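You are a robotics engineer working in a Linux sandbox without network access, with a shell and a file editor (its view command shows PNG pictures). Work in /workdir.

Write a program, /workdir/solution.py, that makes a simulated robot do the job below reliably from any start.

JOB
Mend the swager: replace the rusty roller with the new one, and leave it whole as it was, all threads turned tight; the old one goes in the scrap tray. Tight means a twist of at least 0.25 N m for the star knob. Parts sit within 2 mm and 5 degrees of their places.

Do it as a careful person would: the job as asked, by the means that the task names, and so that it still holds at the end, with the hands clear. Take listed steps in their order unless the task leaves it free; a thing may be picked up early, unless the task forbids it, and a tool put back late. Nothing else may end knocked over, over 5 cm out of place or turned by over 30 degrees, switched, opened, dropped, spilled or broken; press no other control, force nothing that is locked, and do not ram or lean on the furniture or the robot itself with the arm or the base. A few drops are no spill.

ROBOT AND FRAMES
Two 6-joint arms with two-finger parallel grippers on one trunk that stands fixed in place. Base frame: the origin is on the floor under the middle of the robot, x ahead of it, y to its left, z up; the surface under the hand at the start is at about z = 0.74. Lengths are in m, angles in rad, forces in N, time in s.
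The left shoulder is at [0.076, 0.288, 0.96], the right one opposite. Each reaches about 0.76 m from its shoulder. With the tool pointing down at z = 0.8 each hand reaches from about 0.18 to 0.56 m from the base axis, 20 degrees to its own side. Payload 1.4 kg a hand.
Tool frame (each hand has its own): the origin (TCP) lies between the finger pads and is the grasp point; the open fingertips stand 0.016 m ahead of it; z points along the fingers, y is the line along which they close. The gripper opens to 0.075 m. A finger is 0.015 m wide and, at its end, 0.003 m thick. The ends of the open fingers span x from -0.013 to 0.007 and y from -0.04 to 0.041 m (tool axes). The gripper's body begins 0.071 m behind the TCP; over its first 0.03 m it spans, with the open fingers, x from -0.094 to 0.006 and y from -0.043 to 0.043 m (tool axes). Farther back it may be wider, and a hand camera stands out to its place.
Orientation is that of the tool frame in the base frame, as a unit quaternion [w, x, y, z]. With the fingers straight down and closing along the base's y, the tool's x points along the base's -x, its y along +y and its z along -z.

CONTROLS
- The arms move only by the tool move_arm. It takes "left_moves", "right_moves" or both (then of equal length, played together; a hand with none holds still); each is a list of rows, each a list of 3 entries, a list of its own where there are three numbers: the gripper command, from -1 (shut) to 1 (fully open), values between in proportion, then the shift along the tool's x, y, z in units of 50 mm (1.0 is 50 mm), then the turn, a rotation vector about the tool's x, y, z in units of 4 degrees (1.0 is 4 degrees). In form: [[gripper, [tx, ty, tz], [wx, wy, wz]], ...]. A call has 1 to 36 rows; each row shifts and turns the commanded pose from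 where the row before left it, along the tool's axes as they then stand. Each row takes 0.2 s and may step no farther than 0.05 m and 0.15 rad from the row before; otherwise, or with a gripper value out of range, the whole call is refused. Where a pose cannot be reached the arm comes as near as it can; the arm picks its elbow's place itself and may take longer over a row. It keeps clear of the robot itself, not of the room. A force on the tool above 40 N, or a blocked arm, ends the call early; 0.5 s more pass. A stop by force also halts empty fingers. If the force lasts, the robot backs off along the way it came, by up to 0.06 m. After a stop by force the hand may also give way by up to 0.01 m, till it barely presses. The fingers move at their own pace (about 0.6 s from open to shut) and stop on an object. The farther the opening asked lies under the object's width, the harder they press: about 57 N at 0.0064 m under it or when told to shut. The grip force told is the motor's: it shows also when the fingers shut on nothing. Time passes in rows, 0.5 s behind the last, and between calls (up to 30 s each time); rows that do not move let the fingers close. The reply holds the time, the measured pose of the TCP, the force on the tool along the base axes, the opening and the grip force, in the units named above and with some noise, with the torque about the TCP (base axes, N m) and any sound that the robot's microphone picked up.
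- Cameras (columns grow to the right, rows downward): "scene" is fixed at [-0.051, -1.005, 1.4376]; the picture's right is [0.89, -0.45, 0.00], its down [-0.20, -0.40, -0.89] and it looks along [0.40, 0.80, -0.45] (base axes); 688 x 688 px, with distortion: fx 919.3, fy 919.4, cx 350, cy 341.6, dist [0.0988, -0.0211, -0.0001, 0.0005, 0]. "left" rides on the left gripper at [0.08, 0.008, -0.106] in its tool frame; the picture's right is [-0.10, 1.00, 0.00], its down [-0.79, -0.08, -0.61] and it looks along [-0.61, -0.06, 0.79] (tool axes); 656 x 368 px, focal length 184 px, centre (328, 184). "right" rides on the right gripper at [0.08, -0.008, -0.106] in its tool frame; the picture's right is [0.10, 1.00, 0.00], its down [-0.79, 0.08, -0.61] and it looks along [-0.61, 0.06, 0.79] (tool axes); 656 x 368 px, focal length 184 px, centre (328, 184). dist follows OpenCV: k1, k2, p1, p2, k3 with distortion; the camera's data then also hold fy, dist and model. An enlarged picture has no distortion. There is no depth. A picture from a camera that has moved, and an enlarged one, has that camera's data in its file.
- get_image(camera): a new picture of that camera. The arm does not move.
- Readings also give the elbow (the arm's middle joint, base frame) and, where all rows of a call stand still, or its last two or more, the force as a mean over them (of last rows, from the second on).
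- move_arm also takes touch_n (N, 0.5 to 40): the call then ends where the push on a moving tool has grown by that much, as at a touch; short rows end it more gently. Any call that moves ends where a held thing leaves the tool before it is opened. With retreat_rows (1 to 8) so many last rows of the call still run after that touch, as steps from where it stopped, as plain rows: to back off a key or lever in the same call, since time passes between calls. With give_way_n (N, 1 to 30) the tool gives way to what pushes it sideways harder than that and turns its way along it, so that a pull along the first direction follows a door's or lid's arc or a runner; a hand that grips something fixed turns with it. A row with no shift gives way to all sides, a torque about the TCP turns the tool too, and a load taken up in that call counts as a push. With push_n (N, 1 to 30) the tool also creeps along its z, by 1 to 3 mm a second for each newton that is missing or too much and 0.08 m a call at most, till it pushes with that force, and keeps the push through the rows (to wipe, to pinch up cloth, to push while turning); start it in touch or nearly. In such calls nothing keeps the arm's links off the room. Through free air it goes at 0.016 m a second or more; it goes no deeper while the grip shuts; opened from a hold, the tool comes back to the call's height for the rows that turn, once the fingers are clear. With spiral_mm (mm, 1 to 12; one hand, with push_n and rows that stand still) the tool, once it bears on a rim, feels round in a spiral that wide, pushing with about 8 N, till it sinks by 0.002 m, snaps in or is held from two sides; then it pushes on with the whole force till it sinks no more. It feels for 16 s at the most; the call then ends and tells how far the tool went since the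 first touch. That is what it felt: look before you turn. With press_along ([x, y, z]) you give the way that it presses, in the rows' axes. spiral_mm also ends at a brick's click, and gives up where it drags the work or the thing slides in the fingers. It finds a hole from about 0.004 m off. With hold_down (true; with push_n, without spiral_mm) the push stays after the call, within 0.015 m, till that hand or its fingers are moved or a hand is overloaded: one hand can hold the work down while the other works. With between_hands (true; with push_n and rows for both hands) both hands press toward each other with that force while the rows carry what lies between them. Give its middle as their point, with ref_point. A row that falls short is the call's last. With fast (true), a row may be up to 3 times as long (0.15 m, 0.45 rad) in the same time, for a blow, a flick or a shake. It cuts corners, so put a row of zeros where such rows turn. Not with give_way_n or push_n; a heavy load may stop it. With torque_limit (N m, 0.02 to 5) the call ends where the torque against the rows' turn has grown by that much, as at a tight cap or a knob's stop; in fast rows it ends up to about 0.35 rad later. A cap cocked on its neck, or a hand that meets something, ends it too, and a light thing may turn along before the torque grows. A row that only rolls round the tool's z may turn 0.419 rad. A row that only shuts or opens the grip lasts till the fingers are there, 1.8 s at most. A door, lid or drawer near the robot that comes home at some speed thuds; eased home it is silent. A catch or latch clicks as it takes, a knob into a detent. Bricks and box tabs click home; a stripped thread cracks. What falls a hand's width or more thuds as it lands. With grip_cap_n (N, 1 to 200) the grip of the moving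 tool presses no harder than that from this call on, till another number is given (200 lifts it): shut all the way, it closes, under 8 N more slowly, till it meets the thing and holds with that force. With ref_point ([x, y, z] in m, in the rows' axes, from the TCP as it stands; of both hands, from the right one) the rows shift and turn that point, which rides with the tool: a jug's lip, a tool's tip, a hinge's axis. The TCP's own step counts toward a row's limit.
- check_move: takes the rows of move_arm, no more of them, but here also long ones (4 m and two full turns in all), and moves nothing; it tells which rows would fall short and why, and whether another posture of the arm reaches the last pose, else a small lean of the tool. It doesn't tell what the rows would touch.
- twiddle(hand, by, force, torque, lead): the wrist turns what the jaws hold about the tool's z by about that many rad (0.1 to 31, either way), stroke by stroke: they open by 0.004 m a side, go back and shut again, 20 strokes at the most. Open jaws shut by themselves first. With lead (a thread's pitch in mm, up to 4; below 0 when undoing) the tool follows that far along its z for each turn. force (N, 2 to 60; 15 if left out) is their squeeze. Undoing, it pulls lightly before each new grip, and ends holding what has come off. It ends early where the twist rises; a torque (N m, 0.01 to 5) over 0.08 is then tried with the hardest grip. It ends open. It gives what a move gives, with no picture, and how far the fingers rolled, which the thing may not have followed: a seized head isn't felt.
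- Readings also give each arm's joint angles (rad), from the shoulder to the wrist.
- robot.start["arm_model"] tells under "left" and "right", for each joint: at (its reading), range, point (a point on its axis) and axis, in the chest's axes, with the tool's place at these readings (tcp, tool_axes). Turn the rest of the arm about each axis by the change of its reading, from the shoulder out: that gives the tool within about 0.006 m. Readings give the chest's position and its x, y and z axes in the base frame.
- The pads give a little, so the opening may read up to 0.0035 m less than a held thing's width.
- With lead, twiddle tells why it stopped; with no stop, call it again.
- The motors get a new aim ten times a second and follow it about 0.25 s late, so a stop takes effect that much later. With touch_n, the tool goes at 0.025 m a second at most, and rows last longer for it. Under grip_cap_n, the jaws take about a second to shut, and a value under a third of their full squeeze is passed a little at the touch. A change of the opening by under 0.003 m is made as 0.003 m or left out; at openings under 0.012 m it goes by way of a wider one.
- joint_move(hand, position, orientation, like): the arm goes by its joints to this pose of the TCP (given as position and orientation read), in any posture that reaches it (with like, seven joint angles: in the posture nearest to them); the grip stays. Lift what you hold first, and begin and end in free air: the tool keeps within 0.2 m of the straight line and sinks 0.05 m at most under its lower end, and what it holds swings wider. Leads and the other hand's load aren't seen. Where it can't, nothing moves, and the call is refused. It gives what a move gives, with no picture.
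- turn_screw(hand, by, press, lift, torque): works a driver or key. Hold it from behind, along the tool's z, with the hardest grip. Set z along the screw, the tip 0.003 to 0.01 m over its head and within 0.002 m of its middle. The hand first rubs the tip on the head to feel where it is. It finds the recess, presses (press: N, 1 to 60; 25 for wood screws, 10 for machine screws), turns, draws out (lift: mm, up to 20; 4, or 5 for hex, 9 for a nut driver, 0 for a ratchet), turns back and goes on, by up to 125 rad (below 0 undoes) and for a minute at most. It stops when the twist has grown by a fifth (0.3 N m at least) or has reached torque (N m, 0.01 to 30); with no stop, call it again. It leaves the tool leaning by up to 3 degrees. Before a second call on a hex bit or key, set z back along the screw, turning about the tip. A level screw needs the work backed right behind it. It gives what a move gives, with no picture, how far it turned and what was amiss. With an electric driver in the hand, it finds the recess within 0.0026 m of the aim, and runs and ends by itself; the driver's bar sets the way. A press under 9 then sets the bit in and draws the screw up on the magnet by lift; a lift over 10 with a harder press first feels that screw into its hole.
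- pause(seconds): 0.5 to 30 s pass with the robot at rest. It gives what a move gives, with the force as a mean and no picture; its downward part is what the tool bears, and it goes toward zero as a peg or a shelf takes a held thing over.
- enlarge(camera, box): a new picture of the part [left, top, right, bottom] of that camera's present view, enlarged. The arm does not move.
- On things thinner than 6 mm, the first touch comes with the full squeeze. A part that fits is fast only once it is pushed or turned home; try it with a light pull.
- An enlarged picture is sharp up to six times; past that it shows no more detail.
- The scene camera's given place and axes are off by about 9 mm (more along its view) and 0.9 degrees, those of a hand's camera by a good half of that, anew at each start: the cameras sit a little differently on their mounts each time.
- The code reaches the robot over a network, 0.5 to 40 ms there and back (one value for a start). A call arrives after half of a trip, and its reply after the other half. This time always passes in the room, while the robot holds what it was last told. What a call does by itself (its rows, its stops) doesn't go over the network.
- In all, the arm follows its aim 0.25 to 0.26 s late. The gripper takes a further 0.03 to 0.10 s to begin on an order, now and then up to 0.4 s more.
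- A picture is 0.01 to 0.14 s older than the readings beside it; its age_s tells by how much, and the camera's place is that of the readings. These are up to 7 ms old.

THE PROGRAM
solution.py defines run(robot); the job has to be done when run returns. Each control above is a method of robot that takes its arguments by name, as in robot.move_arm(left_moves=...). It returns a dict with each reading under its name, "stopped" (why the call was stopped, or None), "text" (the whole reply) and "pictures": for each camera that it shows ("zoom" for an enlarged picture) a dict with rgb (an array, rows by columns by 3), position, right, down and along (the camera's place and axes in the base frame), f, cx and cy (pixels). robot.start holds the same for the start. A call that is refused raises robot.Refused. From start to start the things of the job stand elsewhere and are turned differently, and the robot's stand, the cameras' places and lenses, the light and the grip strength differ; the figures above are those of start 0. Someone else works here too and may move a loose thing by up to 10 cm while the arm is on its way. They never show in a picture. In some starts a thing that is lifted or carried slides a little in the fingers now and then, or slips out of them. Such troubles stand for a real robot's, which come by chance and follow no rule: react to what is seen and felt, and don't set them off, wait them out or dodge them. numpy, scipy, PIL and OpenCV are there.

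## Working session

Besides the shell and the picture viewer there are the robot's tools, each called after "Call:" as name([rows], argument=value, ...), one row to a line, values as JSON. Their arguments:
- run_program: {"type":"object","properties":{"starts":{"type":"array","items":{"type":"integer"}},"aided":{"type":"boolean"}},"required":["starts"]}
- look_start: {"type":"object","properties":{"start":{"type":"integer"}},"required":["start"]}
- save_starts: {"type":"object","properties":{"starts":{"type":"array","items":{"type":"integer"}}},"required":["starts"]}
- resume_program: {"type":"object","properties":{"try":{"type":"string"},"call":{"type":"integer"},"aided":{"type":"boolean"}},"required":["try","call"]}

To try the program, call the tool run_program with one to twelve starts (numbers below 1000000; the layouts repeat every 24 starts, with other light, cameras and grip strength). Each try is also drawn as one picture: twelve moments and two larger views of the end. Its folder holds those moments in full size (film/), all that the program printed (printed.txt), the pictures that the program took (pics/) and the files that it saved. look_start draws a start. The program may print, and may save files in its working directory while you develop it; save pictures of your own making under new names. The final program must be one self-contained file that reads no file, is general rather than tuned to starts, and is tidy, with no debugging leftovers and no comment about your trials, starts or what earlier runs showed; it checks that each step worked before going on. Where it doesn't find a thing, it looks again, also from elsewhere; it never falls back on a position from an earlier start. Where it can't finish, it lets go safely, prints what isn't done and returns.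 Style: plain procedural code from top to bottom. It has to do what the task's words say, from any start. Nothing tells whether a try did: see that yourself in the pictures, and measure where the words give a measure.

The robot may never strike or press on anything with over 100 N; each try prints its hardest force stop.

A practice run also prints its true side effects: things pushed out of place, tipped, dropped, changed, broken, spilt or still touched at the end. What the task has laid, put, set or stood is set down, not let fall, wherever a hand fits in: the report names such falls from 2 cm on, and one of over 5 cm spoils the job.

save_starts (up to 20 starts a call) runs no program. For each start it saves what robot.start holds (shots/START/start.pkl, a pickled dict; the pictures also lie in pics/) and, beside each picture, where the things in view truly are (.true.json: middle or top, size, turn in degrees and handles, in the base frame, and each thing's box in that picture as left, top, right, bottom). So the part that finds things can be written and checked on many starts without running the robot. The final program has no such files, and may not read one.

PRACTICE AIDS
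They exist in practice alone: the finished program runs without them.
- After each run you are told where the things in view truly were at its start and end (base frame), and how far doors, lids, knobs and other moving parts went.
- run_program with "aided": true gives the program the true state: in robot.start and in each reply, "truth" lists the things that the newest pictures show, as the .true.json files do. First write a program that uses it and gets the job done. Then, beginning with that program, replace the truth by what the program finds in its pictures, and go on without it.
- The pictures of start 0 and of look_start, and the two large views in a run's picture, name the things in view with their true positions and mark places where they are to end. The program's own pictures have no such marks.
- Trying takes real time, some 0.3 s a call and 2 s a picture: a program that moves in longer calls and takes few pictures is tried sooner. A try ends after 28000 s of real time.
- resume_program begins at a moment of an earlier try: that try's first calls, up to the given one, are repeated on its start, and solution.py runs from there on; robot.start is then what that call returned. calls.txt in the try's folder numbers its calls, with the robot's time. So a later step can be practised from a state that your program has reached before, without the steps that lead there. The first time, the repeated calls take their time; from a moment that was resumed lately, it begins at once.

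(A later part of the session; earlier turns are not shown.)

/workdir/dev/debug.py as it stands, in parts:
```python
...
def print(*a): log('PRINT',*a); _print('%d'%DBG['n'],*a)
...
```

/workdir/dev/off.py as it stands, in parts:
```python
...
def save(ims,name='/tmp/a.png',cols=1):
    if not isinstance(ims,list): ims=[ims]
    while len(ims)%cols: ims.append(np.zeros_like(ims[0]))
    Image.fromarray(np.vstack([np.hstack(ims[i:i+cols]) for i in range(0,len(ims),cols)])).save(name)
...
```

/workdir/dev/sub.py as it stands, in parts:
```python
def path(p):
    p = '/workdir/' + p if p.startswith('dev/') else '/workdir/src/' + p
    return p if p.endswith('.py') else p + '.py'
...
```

View /workdir/runs/050_start304/film.png

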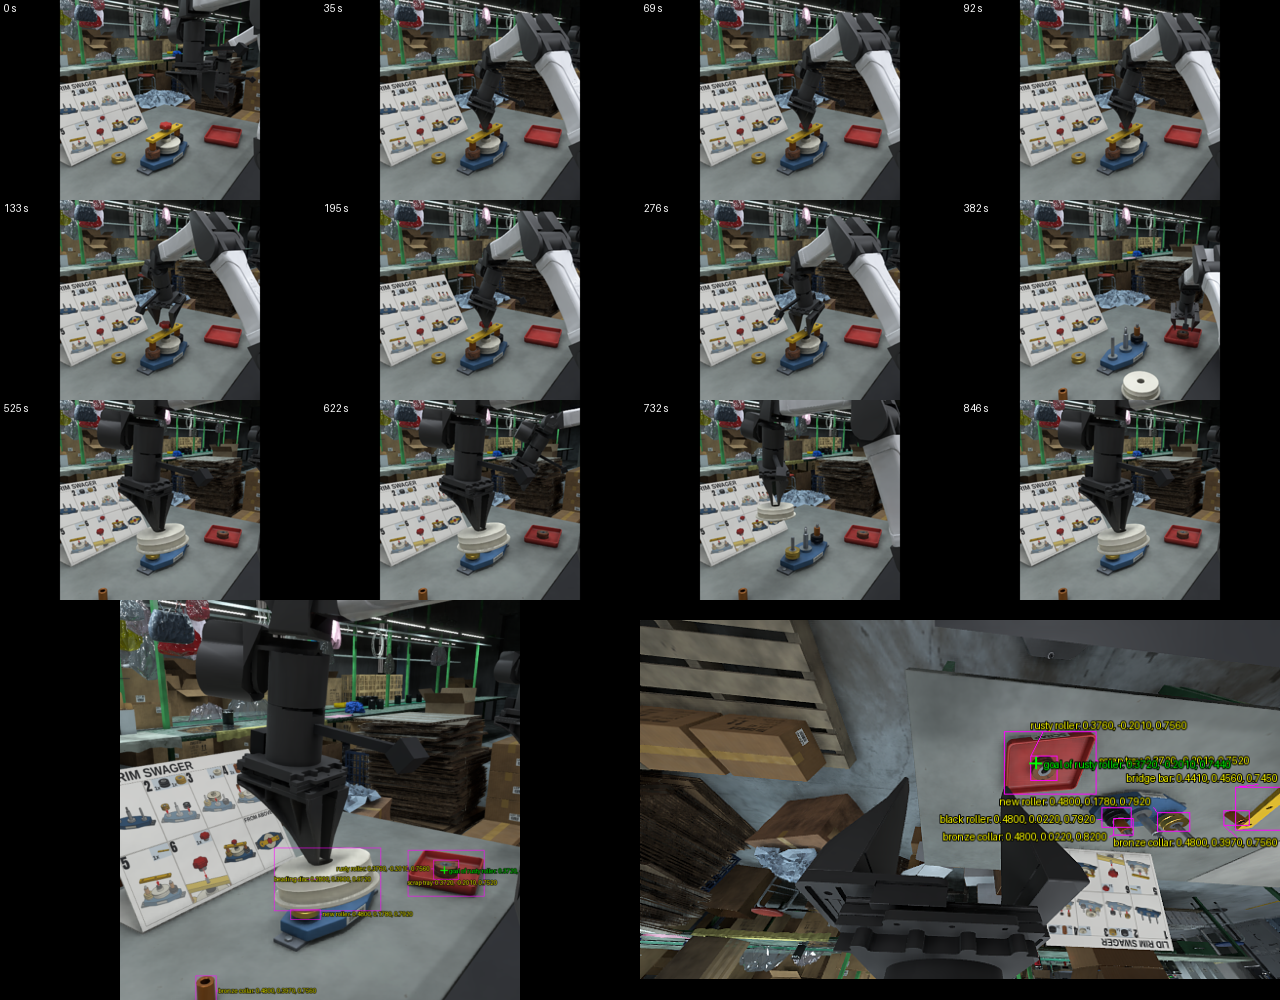

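```bash
cd /workdir; cat runs/050_start304/printed.txt | head -5; ls runs/050_start304/pics | wc -l; cat src/35_plan.py src/50_survey.py
```

```text
The bar slipped out of the fingers.
The disc slipped out of the fingers.
The disc is not between the fingers.
A step failed: the disc was not found.
A step failed: the disc was not found.
486
# ---------------------------------------------------------------- planning

CELL = 0.0025
MAP_ORIGIN = np.array([-0.7, -0.9])
MAP_SIZE = np.array([480, 720])
STAND = np.array(box((-0.3, 0.172), (-0.44, 0.44), [0.86]))
TILT_LIMITS = (-0.68, 0.8)
DETOUR_COST = 2.0
STROKE = 2 * np.pi / 3


def corners_of(name, place):
    return apply(place, np.vstack([piece["corners"] for piece in SHAPES[name]]))


def fill(shape, step):
    """Points all over and throughout a shape."""
    points = []
    for piece in shape:
        low, high = piece["corners"].min(0), piece["corners"].max(0)
        grid = np.array(box(*[np.linspace(a, b, int((b - a) / step) + 2) for a, b in zip(low, high)]))
        inside = (grid @ piece["planes"][:, :3].T + piece["planes"][:, 3] < 1e-6).all(1)
        points += [grid[inside], piece["corners"]]
    return np.vstack(points)


FILLED = {name: fill(shape, 0.007) for name, shape in SHAPES.items()}
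HAND_BODY = fill([solid(box((12, -98), (-60, 60), (-67, -100)), "black"),
                  solid(box((0, 80), (-16, 16), (-110, -140)), "black"),
                  solid(box((72, 116), (-30, 30), (-100, -145)), "black")], 0.01)


def hand_points(opening):
    apart = np.array([0, opening / 2, 0])
    return np.vstack([FILLED["finger+"] + apart, FILLED["finger-"] - apart, HAND_BODY])


def cells(points):
    return np.clip(((points[:, :2] - MAP_ORIGIN) / CELL).astype(np.int32), 0, MAP_SIZE - 1)


def height_map(margin, without=None):
    """The height of whatever stands at each spot of the bench or within the margin of it."""
    blocks = [apply(place, piece["corners"]) for name, place in things.items() if name != without
              for piece in SHAPES[name]]
    blocks.append(apply(robot_frame(arms["left"]), STAND))
    heights = np.zeros(MAP_SIZE[::-1], np.float32)
    for corners in sorted(blocks, key=lambda corners: corners[:, 2].max()):
        cv2.fillConvexPoly(heights, cv2.convexHull(cells(corners)), float(corners[:, 2].max()))
    width = 2 * int(margin / CELL) + 1
    return cv2.dilate(heights, cv2.getStructuringElement(cv2.MORPH_ELLIPSE, (width, width)))


def headroom(heights, points):
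    """How far the lowest of these points stays above what lies under it."""
    columns, rows = cells(points).T
    return (points[:, 2] - heights[rows, columns]).min()


def strain(arm, tool):
    """How awkward a pose is for the arm: a nearly stretched elbow trembles. Infinite if out of reach."""
    target = inverse(robot_frame(arm)) @ tool
    swing = heading(target[:3, 3] - arm["points"][0])
    roll = wrapped(hand_angles(target)[1] - swing)
    seed = [-arm["sign"] * swing, 0.5, 1.4, 0.9, np.pi / 2, arm["sign"] * roll]
    joints = joints_for(arm, target, seed, chain, 8) if abs(roll) < 1.85 else None
    if joints is None or joints[2] < 0.6 or np.abs(joints - arm["range"].T).min() < 0.1:
        return np.inf
    return 4 * max(0, 1.2 - joints[2]) ** 2 + max(0, joints[2] - 2.2) ** 2 + 0.12 * roll ** 2


def grasp_at(name, tilt):
    """A part's pose in the tool's frame when it is held with this tilt of the hand."""
    return inverse(hand_pose(PARTS[name]["grip"] + [0, 0, 0.004 * abs(np.sin(tilt))], 0, tilt))


def opening_for(name):
    return PARTS[name]["width"] + 0.016


def headings(name, place):
    """The headings from which a part at this place looks the same."""
    period = PARTS[name]["period"] or np.pi / 12
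    return wrapped(heading(place[:, 0]) + np.arange(0, 2 * np.pi - 0.01, period))


def on_post(place):
    x, y, z = place[:3, 3]
    return z > 0.03 and abs(y) < 0.1 and np.hypot(x, wrapped(y, POST_SPACING)) < 0.005


def clear_height(name, place):
    """How far a part has to rise from a place to come free."""
    return max(PARTS[name]["top"] - place[2, 3], 0) + 0.01 if on_post(place) else 0.02


def best_pose(arm, name, grasp, place, maps):
    """The cost and the tool pose of the easiest way to hold a part at a place with this grasp."""
    points, best = hand_points(opening_for(name)), (np.inf, None)
    threaded = name == "knob" and name in mounted
    for yaw in headings(name, place):
        tool = yawed(place[:3, 3], yaw) @ inverse(grasp)
        if abs(wrapped(yaw - bearing(arm, place[:3, 3]))) > (0.6 if threaded else 1.8):
            continue
        if (tool @ arm["mount"])[2, 3] < 0.028:
            break
        hand = np.maximum(apply(tool, points), [-1, -1, 0])
        touching = [headroom(heights, hand) < -0.001 for heights in maps]
        if not touching[0]:
            cost = 0.5 * touching[1] + 0.25 * touching[2] + strain(arm, raised(tool, clear_height(name, place)))
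            if cost < best[0] and strain(arm, tool) < np.inf:
                best = cost, tool
    if threaded:
        ends = [yawed([0, 0, 0.125], bearing(arm, np.zeros(3)) + way * STROKE / 2) for way in (1, -1)]
        return best[0] + sum(strain(arm, end @ inverse(grasp)) for end in ends), best[1]
    return best


def maps_for(name):
    return [height_map(margin, name) for margin in (0.003, 0.008, 0.016)]


def righting(form, grasp):
    """The cost and the hand's tilt for setting a fallen part down so that it comes upright.

    An upturned one is brought onto its side first. Where the hand cannot lean far enough the
    other way, it keeps its tilt, and the part is only laid in a better place.
    """
    upward = np.c_[grasp[:3, 2], (grasp @ FALLEN[form]["attitude"])[:3, 2]]
    lying, upright = np.arctan2(-upward[0], -upward[2])
    if part_of(form) != "knob":
        upright = wrapped(upright, np.pi)
    tilt = np.clip(upright, *TILT_LIMITS)
    shortfall = min(abs(upright - lying), np.pi / 2) - abs(tilt - lying)
    return (2 * shortfall, tilt) if shortfall < 0.3 else (DETOUR_COST, lying)


def tilts_for(name):
    """The tilts of the hand with which a part may be taken, each with its cost."""
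    if name in FALLEN:
        return sorted((0.3 * tilt ** 2, tilt) for tilt in np.linspace(*TILT_LIMITS, 16))
    return sorted((3 * (tilt - 0.35) ** 2, tilt) for tilt in np.arange(0.2, 0.95, 0.1))


def plan(name, source, goal=None):
    """The cost, arm and tool pose of the easiest way to take a part so that it can go to a goal."""
    maps, best = maps_for(name), (np.inf, None, None)
    for leaning, tilt in tilts_for(name):
        for side in arms:
            grasp, cost = grasp_at(name, tilt), leaning + 0.3 * (side == "right")
            if cost < best[0]:
                taking, tool = best_pose(arms[side], name, grasp, source, maps)
                cost += taking
            if cost < best[0] and name in FALLEN:
                cost += righting(name, inverse(tool) @ source)[0]
            if cost < best[0] and goal is not None:
                cost += best_pose(arms[side], name, grasp, goal, maps)[0]
            if cost < best[0]:
                best = cost, arms[side], tool
    return best


def parking_places(arm, name, goal):
    """Free places on the bench in front of the leaflet.

    The rollers only change hands and go near their goal; other parts leave that room free.
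    A fallen part may rock or roll when it is let go, so it keeps away from the bench's edges.
    """
    free = cv2.distanceTransform((height_map(0, name) == 0).astype(np.uint8), cv2.DIST_L2, 5) * CELL
    offsets = (1.3, -1.3) if name in FALLEN else (0, -0.5, 0.5, -1, 1, -1.5, 1.5) if name == "bar" else (0,)
    rated = []
    for spot in np.array(box(np.arange(-0.2, 0.021, 0.02), np.arange(-0.48, 0.481, 0.02), [0])):
        sideways = abs(spot[1] - robot_frame(arm)[1, 3])
        rating = norm(spot - goal[:3, 3]) if "roller" in name else -sideways
        if name in FALLEN:
            rating = norm(spot - [-0.08, 0.24 * arm["sign"], 0])
        for offset in offsets:
            place = yawed(spot, bearing(arm, spot) + offset)
            points = apply(place, FILLED[name][::3])
            columns, rows = cells(points).T
            room = free[rows, columns].min()
            if room > 0.026 and -0.225 < points[:, 0].min() and points[:, 0].max() < 0.06 and (
                    np.abs(points[:, 1]).max() < 0.5 and sideways < 0.47):
                rated.append((rating + 3 * max(0, 0.04 - room) + 0.02 * abs(offset), len(rated), place))
    return [place for _, _, place in sorted(rated)]


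def footing(arm):
    """Where the bench is to be, in the tool's frame, when the held part is set down."""
    name = arm["held"]
    if name not in FALLEN:
        return arm["grasp"]
    hand = hand_pose(np.zeros(3), 0, righting(name, arm["grasp"])[1])
    return inverse(raised(hand, -corners_of(name, hand @ arm["grasp"])[:, 2].min()))


def serves(name, place, goal):
    """Whether a part that is left at this place can be taken further from there."""
    if name in FALLEN:
        return place[2, 2] < 0.95 or plan(name, place)[0] < DETOUR_COST
    return plan(name, place, goal)[0] < np.inf


def parking_pose(arm, goal):
    """A tool pose that stands the held part on the bench where it can be fetched for its goal."""
    name, grasp = arm["held"], footing(arm)
    maps, places = maps_for(name), parking_places(arm, name, goal)
    for limit in (0.25, 1.5):
        for place in places:
            cost, tool = best_pose(arm, name, grasp, place, maps)
            if cost < limit and serves(name, tool @ arm["grasp"], goal):
                return tool
    raise Trouble("there is no room on the bench for the " + name)


def travel(arm, target):
    """Takes the hand to a pose in free air, arching over whatever stands in the way."""
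    arm["aim"] = arm["joints"]
    start = aimed_pose(arm)
    ends = np.array([np.r_[tip, wrapped(yaw), tilt] for tip, yaw, tilt in map(hand_angles, (start, target))])
    count = int(max(norm(ends[1, :3] - ends[0, :3]) / 0.03, np.abs(ends[1, 3:] - ends[0, 3:]).max() / 0.12)) + 2
    path = [hand_pose(stage[:3], *stage[3:]) for stage in np.linspace(*ends, count)]
    points = hand_points(arm["width"])
    if arm["held"]:
        points = np.vstack([points, apply(arm["grasp"], FILLED[arm["held"]])])
    heights = np.maximum(height_map(0.015), 0.03)
    lifts = np.array([max(0.012 - headroom(heights, apply(tool, points)), 0) for tool in path])
    lifts = np.minimum(np.maximum.accumulate(lifts), np.maximum.accumulate(lifts[::-1])[::-1])
    lifts = np.maximum(lifts, np.maximum(np.r_[lifts[1:], 0], np.r_[0, lifts[:-1]]))
    path = [raised(tool, lift) for tool, lift in zip(path, lifts)]
    if follow(arm, line(start, path[0], 0.02) + path[1:] + line(path[-1], target, 0.015)):
        raise Trouble("the %s hand met something on its way" % arm["side"])


# ---------------------------------------------------------------- getting the bearings

# Hand poses (x, y, z, yaw, tilt) that overlook the bench; the first is where an idle hand waits.
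LOOKOUTS = [(0.27, 0.40, 1.0, 0.0, 0.1), (0.30, 0.14, 1.0, -0.35, 0.3), (0.44, 0.30, 1.0, -0.6, 0.3),
            (0.44, 0.08, 0.99, -0.3, 0.5)]
COLOUR_OF = {name: HUES[shape[0]["colour"]] for name, shape in SHAPES.items()}
TELLTALE = {**COLOUR_OF, "knob": "deep red", "tray": "deep red", "spacer": "black", "disc": "bright white",
            "collar": "orange", "new roller": "yellow"}
TELLTALE.update({form: TELLTALE[part_of(form)] for form in FALLEN})
FIT_TURNS = {"knob": (0, 0.35, -0.35), "tray": (0, 0.3, -0.3, 0.6, -0.6, 1, -1, 1.57),
             **{form: sorted(np.arange(-7, 9) * np.pi / 8, key=abs) for form in FALLEN}}


def assembly(side):
    """Where the swager's parts sit when the rusty roller is on this side (+1 or -1)."""
    y = side * POST_SPACING
    return {"black roller": pose([0, -y, 0.040]), "far collar": pose([0, -y, 0.064]),
            "rusty roller": pose([0, y, 0.040]), "collar": pose([0, y, 0.064]),
            "disc": pose([0, 0, 0.040]), "spacer": pose([0, 0, 0.083]),
            "bar": yawed([0, 0, 0.0978], np.pi / 2), "knob": pose([0, 0, 0.1078])}


def robot_pose(arm, x, y, z, yaw, tilt):
    """A hand pose given in the robot's frame, mirrored for the right arm."""
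    return robot_frame(arm) @ hand_pose(np.array([x, arm["sign"] * y, z]), arm["sign"] * yaw, tilt)


def fit_fingers(view, width):
    """The tool's pose as the camera sees it, and the share of the fingers' outline that agrees."""
    tips = [((name,), np.array([1e-6, 2e-4, 1e-6, 1e-6, 1e-6, 1e-6])) for name in GRIPPER[:2]]
    expected, best = dict(view["poses"]), (0.0, None)
    for shift in box((0, -0.008, 0.008), (0, -0.008, 0.008), (0, -0.008, 0.008)):
        view["poses"].update({name: pose(shift) @ expected[name] for name in GRIPPER})
        slide_onto(view, GRIPPER[:2], 30)
        view["poses"]["palm"] = view["poses"]["finger+"] @ pose([0, -width / 2, 0])
        found = fit(view, [(GRIPPER[::-1], spread(8, 8, 0.25, 0.25))] + tips, (28, 24, 16, 10, 6, 4, 3, 2))[0]
        if found.mean() > best[0]:
            best = found.mean(), view["poses"]["palm"]
        if best[0] > 0.85:
            break
    return best


def calibrate_camera(arm):
    """Finds the camera's place on the hand from its view of the fingers."""
    for x, y in ((0.27, 0.30), (0.28, 0.38), (0.27, 0.22)):
        go(arm, robot_pose(arm, x, y, 0.92, 0.1, -0.1), 0.04)
        view = photograph(arm, apply(tool_pose(arm), [[0, -0.06, -0.02], [0, 0.06, -0.02], [0, 0, 0.03]]), 20)
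        share, tool = fit_fingers(view, arm["width"])
        if share > 0.68:
            arm["mount"] = inverse(tool)
            return
    raise Trouble("the %s camera does not see its fingers" % arm["side"])


def sight_swager(arm, view, rough=False):
    """Measures the hand's true pose against the swager and corrects the arm's errors."""
    fixed = ["base"] + sorted(mounted - {"knob"})
    groups = [(fixed, spread(30, 30, 6, 6) if rough else spread(4, 4, 1.5, 1.5))]
    groups += [([name], spread(0.4, 0.15, 0.1, 0.3)) for name in fixed[1:]]
    if rough:
        slide_onto(view, ["base"] + list(mounted), 60)
    found, _, firmness = fit(view, groups, (20, 14, 10, 6, 4, 3, 2) if rough else (10, 6, 4, 3, 2))
    if found.mean() < 0.55 or len(found) < 40:
        expect(view, arm)
        return not rough and sight_swager(arm, view, True)
    tool = inverse(view["poses"]["base"]) @ inverse(arm["mount"])
    lever = -np.eye(6)
    lever[:3, 3:] = np.cross(np.eye(3), tool[:3, 3]).T
    blur = np.diag(spread(0.15, 0.15, 0.05, 0.05) ** 2)
    weight = 0.3 * lever.T @ firmness @ lever
    learn_errors(arm, tool, np.linalg.solve(np.eye(6) + weight @ blur, weight))
    expect(view, arm)
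    return True


def sight(arm):
    if not sight_swager(arm, photograph(arm, swager_corners())):
        raise Trouble("the swager is not to be made out")


def swager_corners():
    return np.array(mirrored([(56, 40, 10), (30, 112, 10), (16, 96, 110), (20, 20, 135)])) / 1000


def find_swager(arm):
    """Finds the swager by its blue base and yellow bar, and ties the arm to the swager's frame."""
    for y, yaw in ((0.14, -0.35), (0.05, -0.6), (0.25, 0.0)):
        go(arm, robot_pose(arm, 0.29, y, 1.0, yaw, 0.3), 0.04)
        known = dict(things)
        things.clear()
        view = photograph(arm)
        things.update(known)
        blue = [on_level(view, pixels, 0.025).mean(0) for pixels in patches(view, "blue", 150)]
        for pixels in patches(view, "yellow", 150):
            bar = on_level(view, pixels, 0.105)
            yaw = wrapped(long_axis(bar) - np.pi / 2, np.pi)
            along = bar[:, :2] @ [-np.sin(yaw), np.cos(yaw)]
            middle = np.median(bar, axis=0) + np.array([-np.sin(yaw), np.cos(yaw), 0]) * (
                np.percentile(along, [1, 99]).mean() - np.median(along))
            if np.ptp(along) < 0.13 or not any(norm((middle - b)[:2]) < 0.09 for b in blue):
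                continue
            before = arm["errors"].copy()
            arm["errors"][:6] = gap(np.eye(4), inverse(yawed(middle * [1, 1, 0], yaw)) @ twist(before[:6]))
            close = photograph(arm, swager_corners(), 25)
            if sight_swager(arm, close, True):
                return close
            arm["errors"] = before
    raise Trouble("the swager was not found")


def coverage(view, name, colour):
    """The share of a thing's painted pixels that have a colour, and their number.

    Where the thing should show bare steel, the colour counts against it.
    """
    pixels, names, colours = sketch(view, 4)
    chosen, painted = pixels[names == name], colours[names == name] != HUES.index("steel")
    fitting = likeness(view["features"][chosen[:, 1], chosen[:, 0]], HUES.index(colour))
    return max(fitting @ np.where(painted, 1, -1), 0) / max(painted.sum(), 1), painted.sum()


def rest(arm):
    home = robot_pose(arm, *LOOKOUTS[0])
    if norm(gap(aimed_pose(arm), home)) > 0.05:
        travel(arm, home)


def give_room(arm):
    rest(arms["right" if arm["side"] == "left" else "left"])


def measure(view, name, leeway, starts):
    """Fits one thing to the view from several starts and keeps the best; rates it from 0 to 1.

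    The rating is the share of the outline that was found. For things with straight sides, it is
    cut where the missing part is what would pin them in one direction, as the bar's ends do.
    """
    best = (0.0, view["poses"][name])
    for start in starts:
        view["poses"][name] = start
        found, slope, _ = fit(view, [([name], leeway)], (28, 20, 14, 10, 6, 4, 3, 2))
        rating = found.mean() * (len(found) >= 35)
        if rating and name in ("bar", "tray"):
            across = slope[:, :2]
            pinned = inverse(across.T @ across + 1e-3 * np.eye(2)) @ across[found].T @ across[found]
            rating = min(rating, 1.6 * np.linalg.eigvals(pinned).real.min())
        if rating > best[0] + 0.03:
            best = rating, view["poses"][name]
        if best[0] > 0.8:
            break
    view["poses"][name] = best[1]
    return best[0]


def variants(view, name, expected, doubt):
    """Poses to start a fit from: as expected, turned, and slid on the level to where its colour is."""
    eye, middle = view["eye"], SHAPES[name][0]["middle"]
    for yaw in FIT_TURNS.get(name, (0,)):
        place = expected @ yawed([0, 0, 0], yaw)
        yield inverse(eye) @ place
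        view["poses"][name] = inverse(eye) @ place
        slide_onto(view, [name], int((0.02 + doubt) * view["f"] / max(view["poses"][name][2, 3], 0.05)))
        centre = apply(place, middle)
        shift = on_level(view, project(view, apply(view["poses"][name], [middle])), centre[2])[0] - centre
        yield inverse(eye) @ pose(shift) @ place


def recognise(view, name, doubt):
    """A rating and the place of a thing near where the view expects it; the rating is 0 if it isn't there."""
    expected = view["eye"] @ view["poses"][name]
    if expected[2, 3] < 0.025:
        expected = at_height(expected, 0.002)
    leeway = spread(1000 * doubt, 1.5 + 200 * doubt, 0.5 + 40 * doubt, 15 * (name in FIT_TURNS or name == "bar"))
    rating = measure(view, name, leeway, variants(view, name, expected, doubt))
    rating *= 0.6 + 0.4 * coverage(view, name, COLOUR_OF[name])[0]
    seen = view["eye"] @ view["poses"][name]
    least = 0.72 if COLOUR_OF[name] == "dark" else 0.53  # a shadow can pass for a dark thing
    if rating < least or abs(seen[2, 3] - expected[2, 3]) > 0.01 + 0.4 * doubt:
        rating = 0.0
    return rating, yawed(seen[:3, 3], heading(seen[:, 0]))


def look_at(arm, name, guess, doubt=0.01):
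    """Looks closely at where a thing should be; if it is there, notes its place and rates the fit."""
    before, things[name] = things.get(name), guess
    rating, seen = recognise(photograph(arm, corners_of(name, guess), 12 + 1200 * doubt), name, doubt)
    things[name] = seen if rating else before
    if things[name] is None:
        del things[name]
    return rating


def identify(arm, name, guess):
    """Looks whether a lost thing stands or lies near a guess; notes the form that fits best."""
    found = []
    for form in [name] + [form for form in FALLEN if part_of(form) == name]:
        rating = look_at(arm, form, guess, 0.025)
        if rating:
            place = things.pop(form)
            found.append((rating / (1 + (place[2, 3] / 0.025) ** 2), form, place))
    if found:
        _, form, place = max(found, key=lambda entry: entry[0])
        things[form] = place
    return bool(found)


def guesses(view, name):
    """Places on the bench where patches of a thing's colour lie that nothing else accounts for."""
    if "drawn" not in view:
        view["drawn"] = sketch(view, 2)[1]
    alike = [other for other in view["poses"] if other != name and (
        TELLTALE[other] == TELLTALE[name] or other in mounted or other in GRIPPER)]
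    known = cv2.resize(np.isin(view["drawn"], alike).astype(np.uint8), view["rgb"].shape[1::-1])
    size = np.ptp(corners_of(name, np.eye(4)), axis=0)
    found = []
    for pixels in patches(view, TELLTALE[name], 20, cv2.dilate(known, np.ones((7, 7), np.uint8)) == 0):
        points = on_level(view, pixels, size[2] / 2)
        (x, y), sides, angle = cv2.minAreaRect(points[:, :2].astype(np.float32))
        yaw = np.radians(angle + 90 * (sides[1] > sides[0]))
        if -0.26 < x < 0.3 and abs(y) < 0.65 and 0.4 * size[0] < max(sides) < 1.5 * size[0] + 3 * size[2]:
            found.append((abs(np.log(max(sides) / size[0])), len(found), yawed([x, y, 0], yaw)))
    return [place for _, _, place in sorted(found)[:3]]


def scrapped():
    """Whether the rusty roller lies inside the tray."""
    known = {**lost, **things}
    if "rusty roller" not in known:
        return False
    return (np.abs((inverse(known["tray"]) @ known["rusty roller"])[:3, 3]) < (0.065, 0.05, 0.03)).all()


def review(arm):
    """Notes the new places of loose things near the hand that have been moved; tells if there are any."""
    view, changed = photograph(arm), False
    for name in ("new roller", *STACK) + (() if scrapped() else ("tray", "rusty roller")):
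        if name in things and things[name][2, 3] < 0.025 and coverage(view, name, TELLTALE[name])[0] < 0.6:
            before = things[name]
            places = [guess for guess in guesses(view, name)
                      if 0.03 < apart(guess, before) < 0.14 and apart(guess, tool_pose(arm)) < 0.22]
            if any(look_at(arm, name, guess, 0.025) for guess in places):
                changed = changed or apart(things[name], before) > 0.02
    return changed


def found_on_post(arm, name):
    """Looks whether a part that was lost near its post has stayed on it or dropped back onto it."""
    if name not in seats or apart(lost[name], seats[name]) > 0.04:
        return False
    if not sight_swager(arm, photograph(arm, swager_corners())):
        return False
    seat = seats[name]
    for height in (seat[2, 3], THREAD_START if name == "knob" else PARTS[name]["edge"]):
        if look_at(arm, name, at_height(seat, height), 0.005):
            highest = THREAD_START if name == "knob" else seat[2, 3]
            if apart(things[name], seat) < 0.004 and things[name][2, 3] < highest + 0.0035:
                mounted.add(name)
                things[name] = things[name] if name == "knob" else seat
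            return True
    return False


def search(name):
    """Looks for a lost thing, from where the hands are and then from one lookout after another."""
    last = lost[name]
    for lookout in [None] + LOOKOUTS:
        for arm in sorted(arms.values(), key=lambda arm: apart(tool_pose(arm), last)):
            if lookout:
                give_room(arm)
                travel(arm, robot_pose(arm, *lookout))
            places = sorted(guesses(photograph(arm), name), key=lambda guess: apart(guess, last))
            if found_on_post(arm, name) or any(identify(arm, name, guess) for guess in places):
                del lost[name]
                return
    raise Trouble("the %s was not found" % name)


def get_bearings():
    """Calibrates both hands, finds the swager and sees on which side its rusty roller is."""
    mounted.update(assembly(1))
    things.update(assembly(1), base=np.eye(4))
    for arm in arms.values():
        tool = tool_pose(arm)
        go(arm, at_height(tool, max(tool[2, 3], 0.19)), 0.04)
        calibrate_camera(arm)
    rust = {1: 0.0, -1: 0.0}
    for arm in (arms["right"], arms["left"]):
        view = find_swager(arm)
        rust[1] += np.prod(coverage(view, "rusty roller", "rust"))
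        rust[-1] += np.prod(coverage(view, "black roller", "rust"))
        go(arm, robot_pose(arm, *LOOKOUTS[0]), 0.04)
    side = max(rust, key=rust.get)
    seats.update(assembly(side))
    things.update(seats)
    seats["new roller"] = seats["rusty roller"]
    lost.update({"tray": pose([0, -side, 0]), "new roller": pose([0, side, 0])})
```

```bash
cd /workdir && ls runs/050_start304/film; python - <<'E'
L=open('/workdir/runs/050_start304/calls.txt').read().split('\n')
import re
for l in L:
    m=re.match(r'(\d+) ([\d.]+) s (\w+)',l)
    if m and 440<float(m[2])<545: print(l,end=' | ')
E
echo; ls runs/050_start304/pics | grep png | sed -n '135,190p' | tr '\n' ' '
```

```text
00_0s.png
01_35s.png
02_69s.png
03_92s.png
04_133s.png
05_195s.png
06_276s.png
07_382s.png
08_525s.png
09_622s.png
10_732s.png
11_846s.png
306 441.7 s move_arm | 307 441.7 s get_image | 308 441.7 s enlarge | 309 441.9 s enlarge | 310 442.0 s enlarge | 311 442.1 s get_image | 312 442.1 s enlarge | 313 445.1 s move_arm | 314 445.1 s get_image | 315 445.1 s enlarge | 316 446.6 s move_arm | 317 446.6 s get_image | 318 446.6 s enlarge | 319 446.7 s enlarge | 320 446.8 s enlarge | 321 450.9 s move_arm | 322 450.9 s get_image | 323 454.4 s move_arm | 324 457.3 s move_arm | 325 457.3 s get_image | 326 457.4 s enlarge | 327 460.4 s move_arm | 328 463.5 s move_arm | 329 463.5 s get_image | 330 466.0 s move_arm | 331 468.6 s move_arm | 332 468.6 s get_image | 333 471.2 s move_arm | 334 475.3 s move_arm | 335 475.3 s get_image | 336 475.4 s enlarge | 337 479.5 s move_arm | 338 483.6 s move_arm | 339 483.6 s get_image | 340 483.7 s enlarge | 341 483.8 s get_image | 342 483.9 s get_image | 343 483.9 s enlarge | 344 484.0 s enlarge | 345 487.7 s move_arm | 346 489.5 s move_arm | 347 489.5 s get_image | 348 491.4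 s move_arm | 349 491.4 s get_image | 350 491.5 s enlarge | 351 491.6 s enlarge | 352 491.7 s enlarge | 353 495.2 s move_arm | 354 495.2 s get_image | 355 495.3 s enlarge | 356 498.9 s move_arm | 357 502.3 s move_arm | 358 502.3 s get_image | 359 505.9 s move_arm | 360 509.1 s move_arm | 361 509.1 s get_image | 362 512.2 s move_arm | 363 514.7 s move_arm | 364 514.7 s get_image | 365 517.3 s move_arm | 366 521.4 s move_arm | 367 521.4 s get_image | 368 525.5 s move_arm | 369 529.8 s move_arm | 370 529.8 s get_image | 371 529.9 s enlarge | 372 530.0 s get_image | 373 530.0 s get_image | 374 530.1 s enlarge | 375 530.2 s enlarge | 376 534.1 s move_arm | 377 536.0 s move_arm | 378 536.0 s get_image | 379 538.3 s move_arm | 380 538.3 s get_image | 381 538.4 s enlarge | 382 538.5 s enlarge | 383 542.0 s move_arm | 384 542.0 s get_image | 385 542.1 s enlarge | 386 542.2 s enlarge | 
454_zoom.png 455_zoom.png 458_left.png 459_zoom.png 461_right.png 462_zoom.png 463_zoom.png 464_zoom.png 467_left.png 468_zoom.png 469_zoom.png 470_zoom.png 473_right.png 474_zoom.png 477_left.png 480_right.png 483_left.png 487_right.png 488_zoom.png 489_zoom.png 490_left.png 491_right.png 492_zoom.png 495_left.png 497_right.png 498_zoom.png 499_zoom.png 501_left.png 502_zoom.png 503_zoom.png 506_right.png 507_zoom.png 510_left.png 513_right.png 517_left.png 518_zoom.png 521_right.png 522_zoom.png 523_left.png 524_right.png 525_zoom.png 526_zoom.png 529_left.png 531_right.png 532_zoom.png 533_zoom.png 535_left.png 538_right.png 539_zoom.png 542_left.png 546_right.png 549_left.png 550_zoom.png 553_right.png 554_zoom.png 555_zoom.png 
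```

```bash
cd /workdir && python - <<'E'
L=open('/workdir/runs/050_start304/calls.txt').read().split('\n')
import re
for l in L:
    m=re.match(r'(\d+) ([\d.]+) s (\w+)',l)
    if m and 395<float(m[2])<448: print(m[1],m[2],m[3][:4],end=' | ')
E
echo; ls runs/050_start304/pics | grep png | sed -n '75,125p' | tr '\n' ' '; cat runs/050_start304/pics/454_zoom.json | head -c 600
```

```text
267 396.3 move | 268 396.3 enla | 269 398.7 move | 270 398.7 enla | 271 398.7 enla | 272 399.7 move | 273 400.6 move | 274 401.5 move | 275 402.5 move | 276 402.5 enla | 277 403.4 move | 278 404.4 move | 279 405.3 move | 280 405.3 enla | 281 406.2 move | 282 407.1 move | 283 408.1 move | 284 409.0 move | 285 410.3 move | 286 411.6 move | 287 412.9 move | 288 414.3 move | 289 415.6 move | 290 415.6 enla | 291 416.6 move | 292 417.5 move | 293 419.4 move | 294 422.0 move | 295 422.0 get_ | 296 422.1 enla | 297 423.2 move | 298 424.3 move | 299 425.2 move | 300 426.1 move | 301 427.0 move | 302 427.9 move | 303 428.8 move | 304 434.4 move | 305 436.1 move | 306 441.7 move | 307 441.7 get_ | 308 441.7 enla | 309 441.9 enla | 310 442.0 enla | 311 442.1 get_ | 312 442.1 enla | 313 445.1 move | 314 445.1 get_ | 315 445.1 enla | 316 446.6 move | 317 446.6 get_ | 318 446.6 enla | 319 446.7 enla | 320 446.8 enla | 
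337_zoom.png 349_left.png 350_zoom.png 351_zoom.png 352_zoom.png 353_right.png 354_zoom.png 356_left.png 357_zoom.png 359_right.png 360_zoom.png 361_zoom.png 363_zoom.png 365_left.png 368_right.png 369_zoom.png 372_left.png 375_right.png 379_left.png 380_zoom.png 383_right.png 384_zoom.png 385_left.png 386_right.png 387_zoom.png 388_zoom.png 391_left.png 393_right.png 394_zoom.png 395_zoom.png 396_zoom.png 398_left.png 399_zoom.png 403_right.png 406_left.png 409_right.png 412_left.png 416_right.png 417_zoom.png 418_left.png 419_right.png 420_zoom.png 421_zoom.png 424_left.png 426_right.png 427_zoom.png 428_zoom.png 430_left.png 431_zoom.png 432_zoom.png 435_right.png {"position": [0.3058, -0.126, 1.0585], "right": [-0.3347, 0.9421, -0.0227], "down": [0.4426, 0.1784, 0.8788], "along": [0.8319, 0.2841, -0.4766], "f": 632.5, "cx": 120.2, "cy": 233.8, "age_s": 0.079}
```

```bash
cd /workdir && ls runs/050_start304/pics | grep png | sed -n '40,76p' | tr '\n' ' '; python - <<'E'
from PIL import Image, ImageDraw
import glob,os
fs=sorted(glob.glob('/workdir/runs/050_start304/pics/*.png'))
sel=[f for f in fs if os.path.basename(f)[:3].isdigit() and 325<=int(os.path.basename(f)[:3])<=352]
print([os.path.basename(f) for f in sel])
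W,H=520,330
im=Image.new('RGB',(W*3,H*((len(sel)+2)//3)))
for i,f in enumerate(sel):
    a=Image.open(f).convert('RGB'); a.thumbnail((W,H)); ImageDraw.Draw(a).text((4,4),os.path.basename(f),fill=(255,255,0)); im.paste(a,(i%3*W,i//3*H))
im.save('/workdir/dev/s304.png')
E
```

```text
216_zoom.png 218_zoom.png 224_zoom.png 226_left.png 227_zoom.png 236_zoom.png 238_zoom.png 245_zoom.png 247_left.png 248_zoom.png 256_zoom.png 259_zoom.png 266_zoom.png 268_left.png 269_zoom.png 270_right.png 271_zoom.png 272_zoom.png 273_zoom.png 275_left.png 276_zoom.png 279_zoom.png 285_zoom.png 287_zoom.png 288_zoom.png 296_zoom.png 298_left.png 299_zoom.png 308_zoom.png 310_zoom.png 311_zoom.png 317_zoom.png 321_zoom.png 331_zoom.png 336_left.png 337_zoom.png 349_left.png ['331_zoom.png', '336_left.png', '337_zoom.png', '349_left.png', '350_zoom.png', '351_zoom.png', '352_zoom.png']
```

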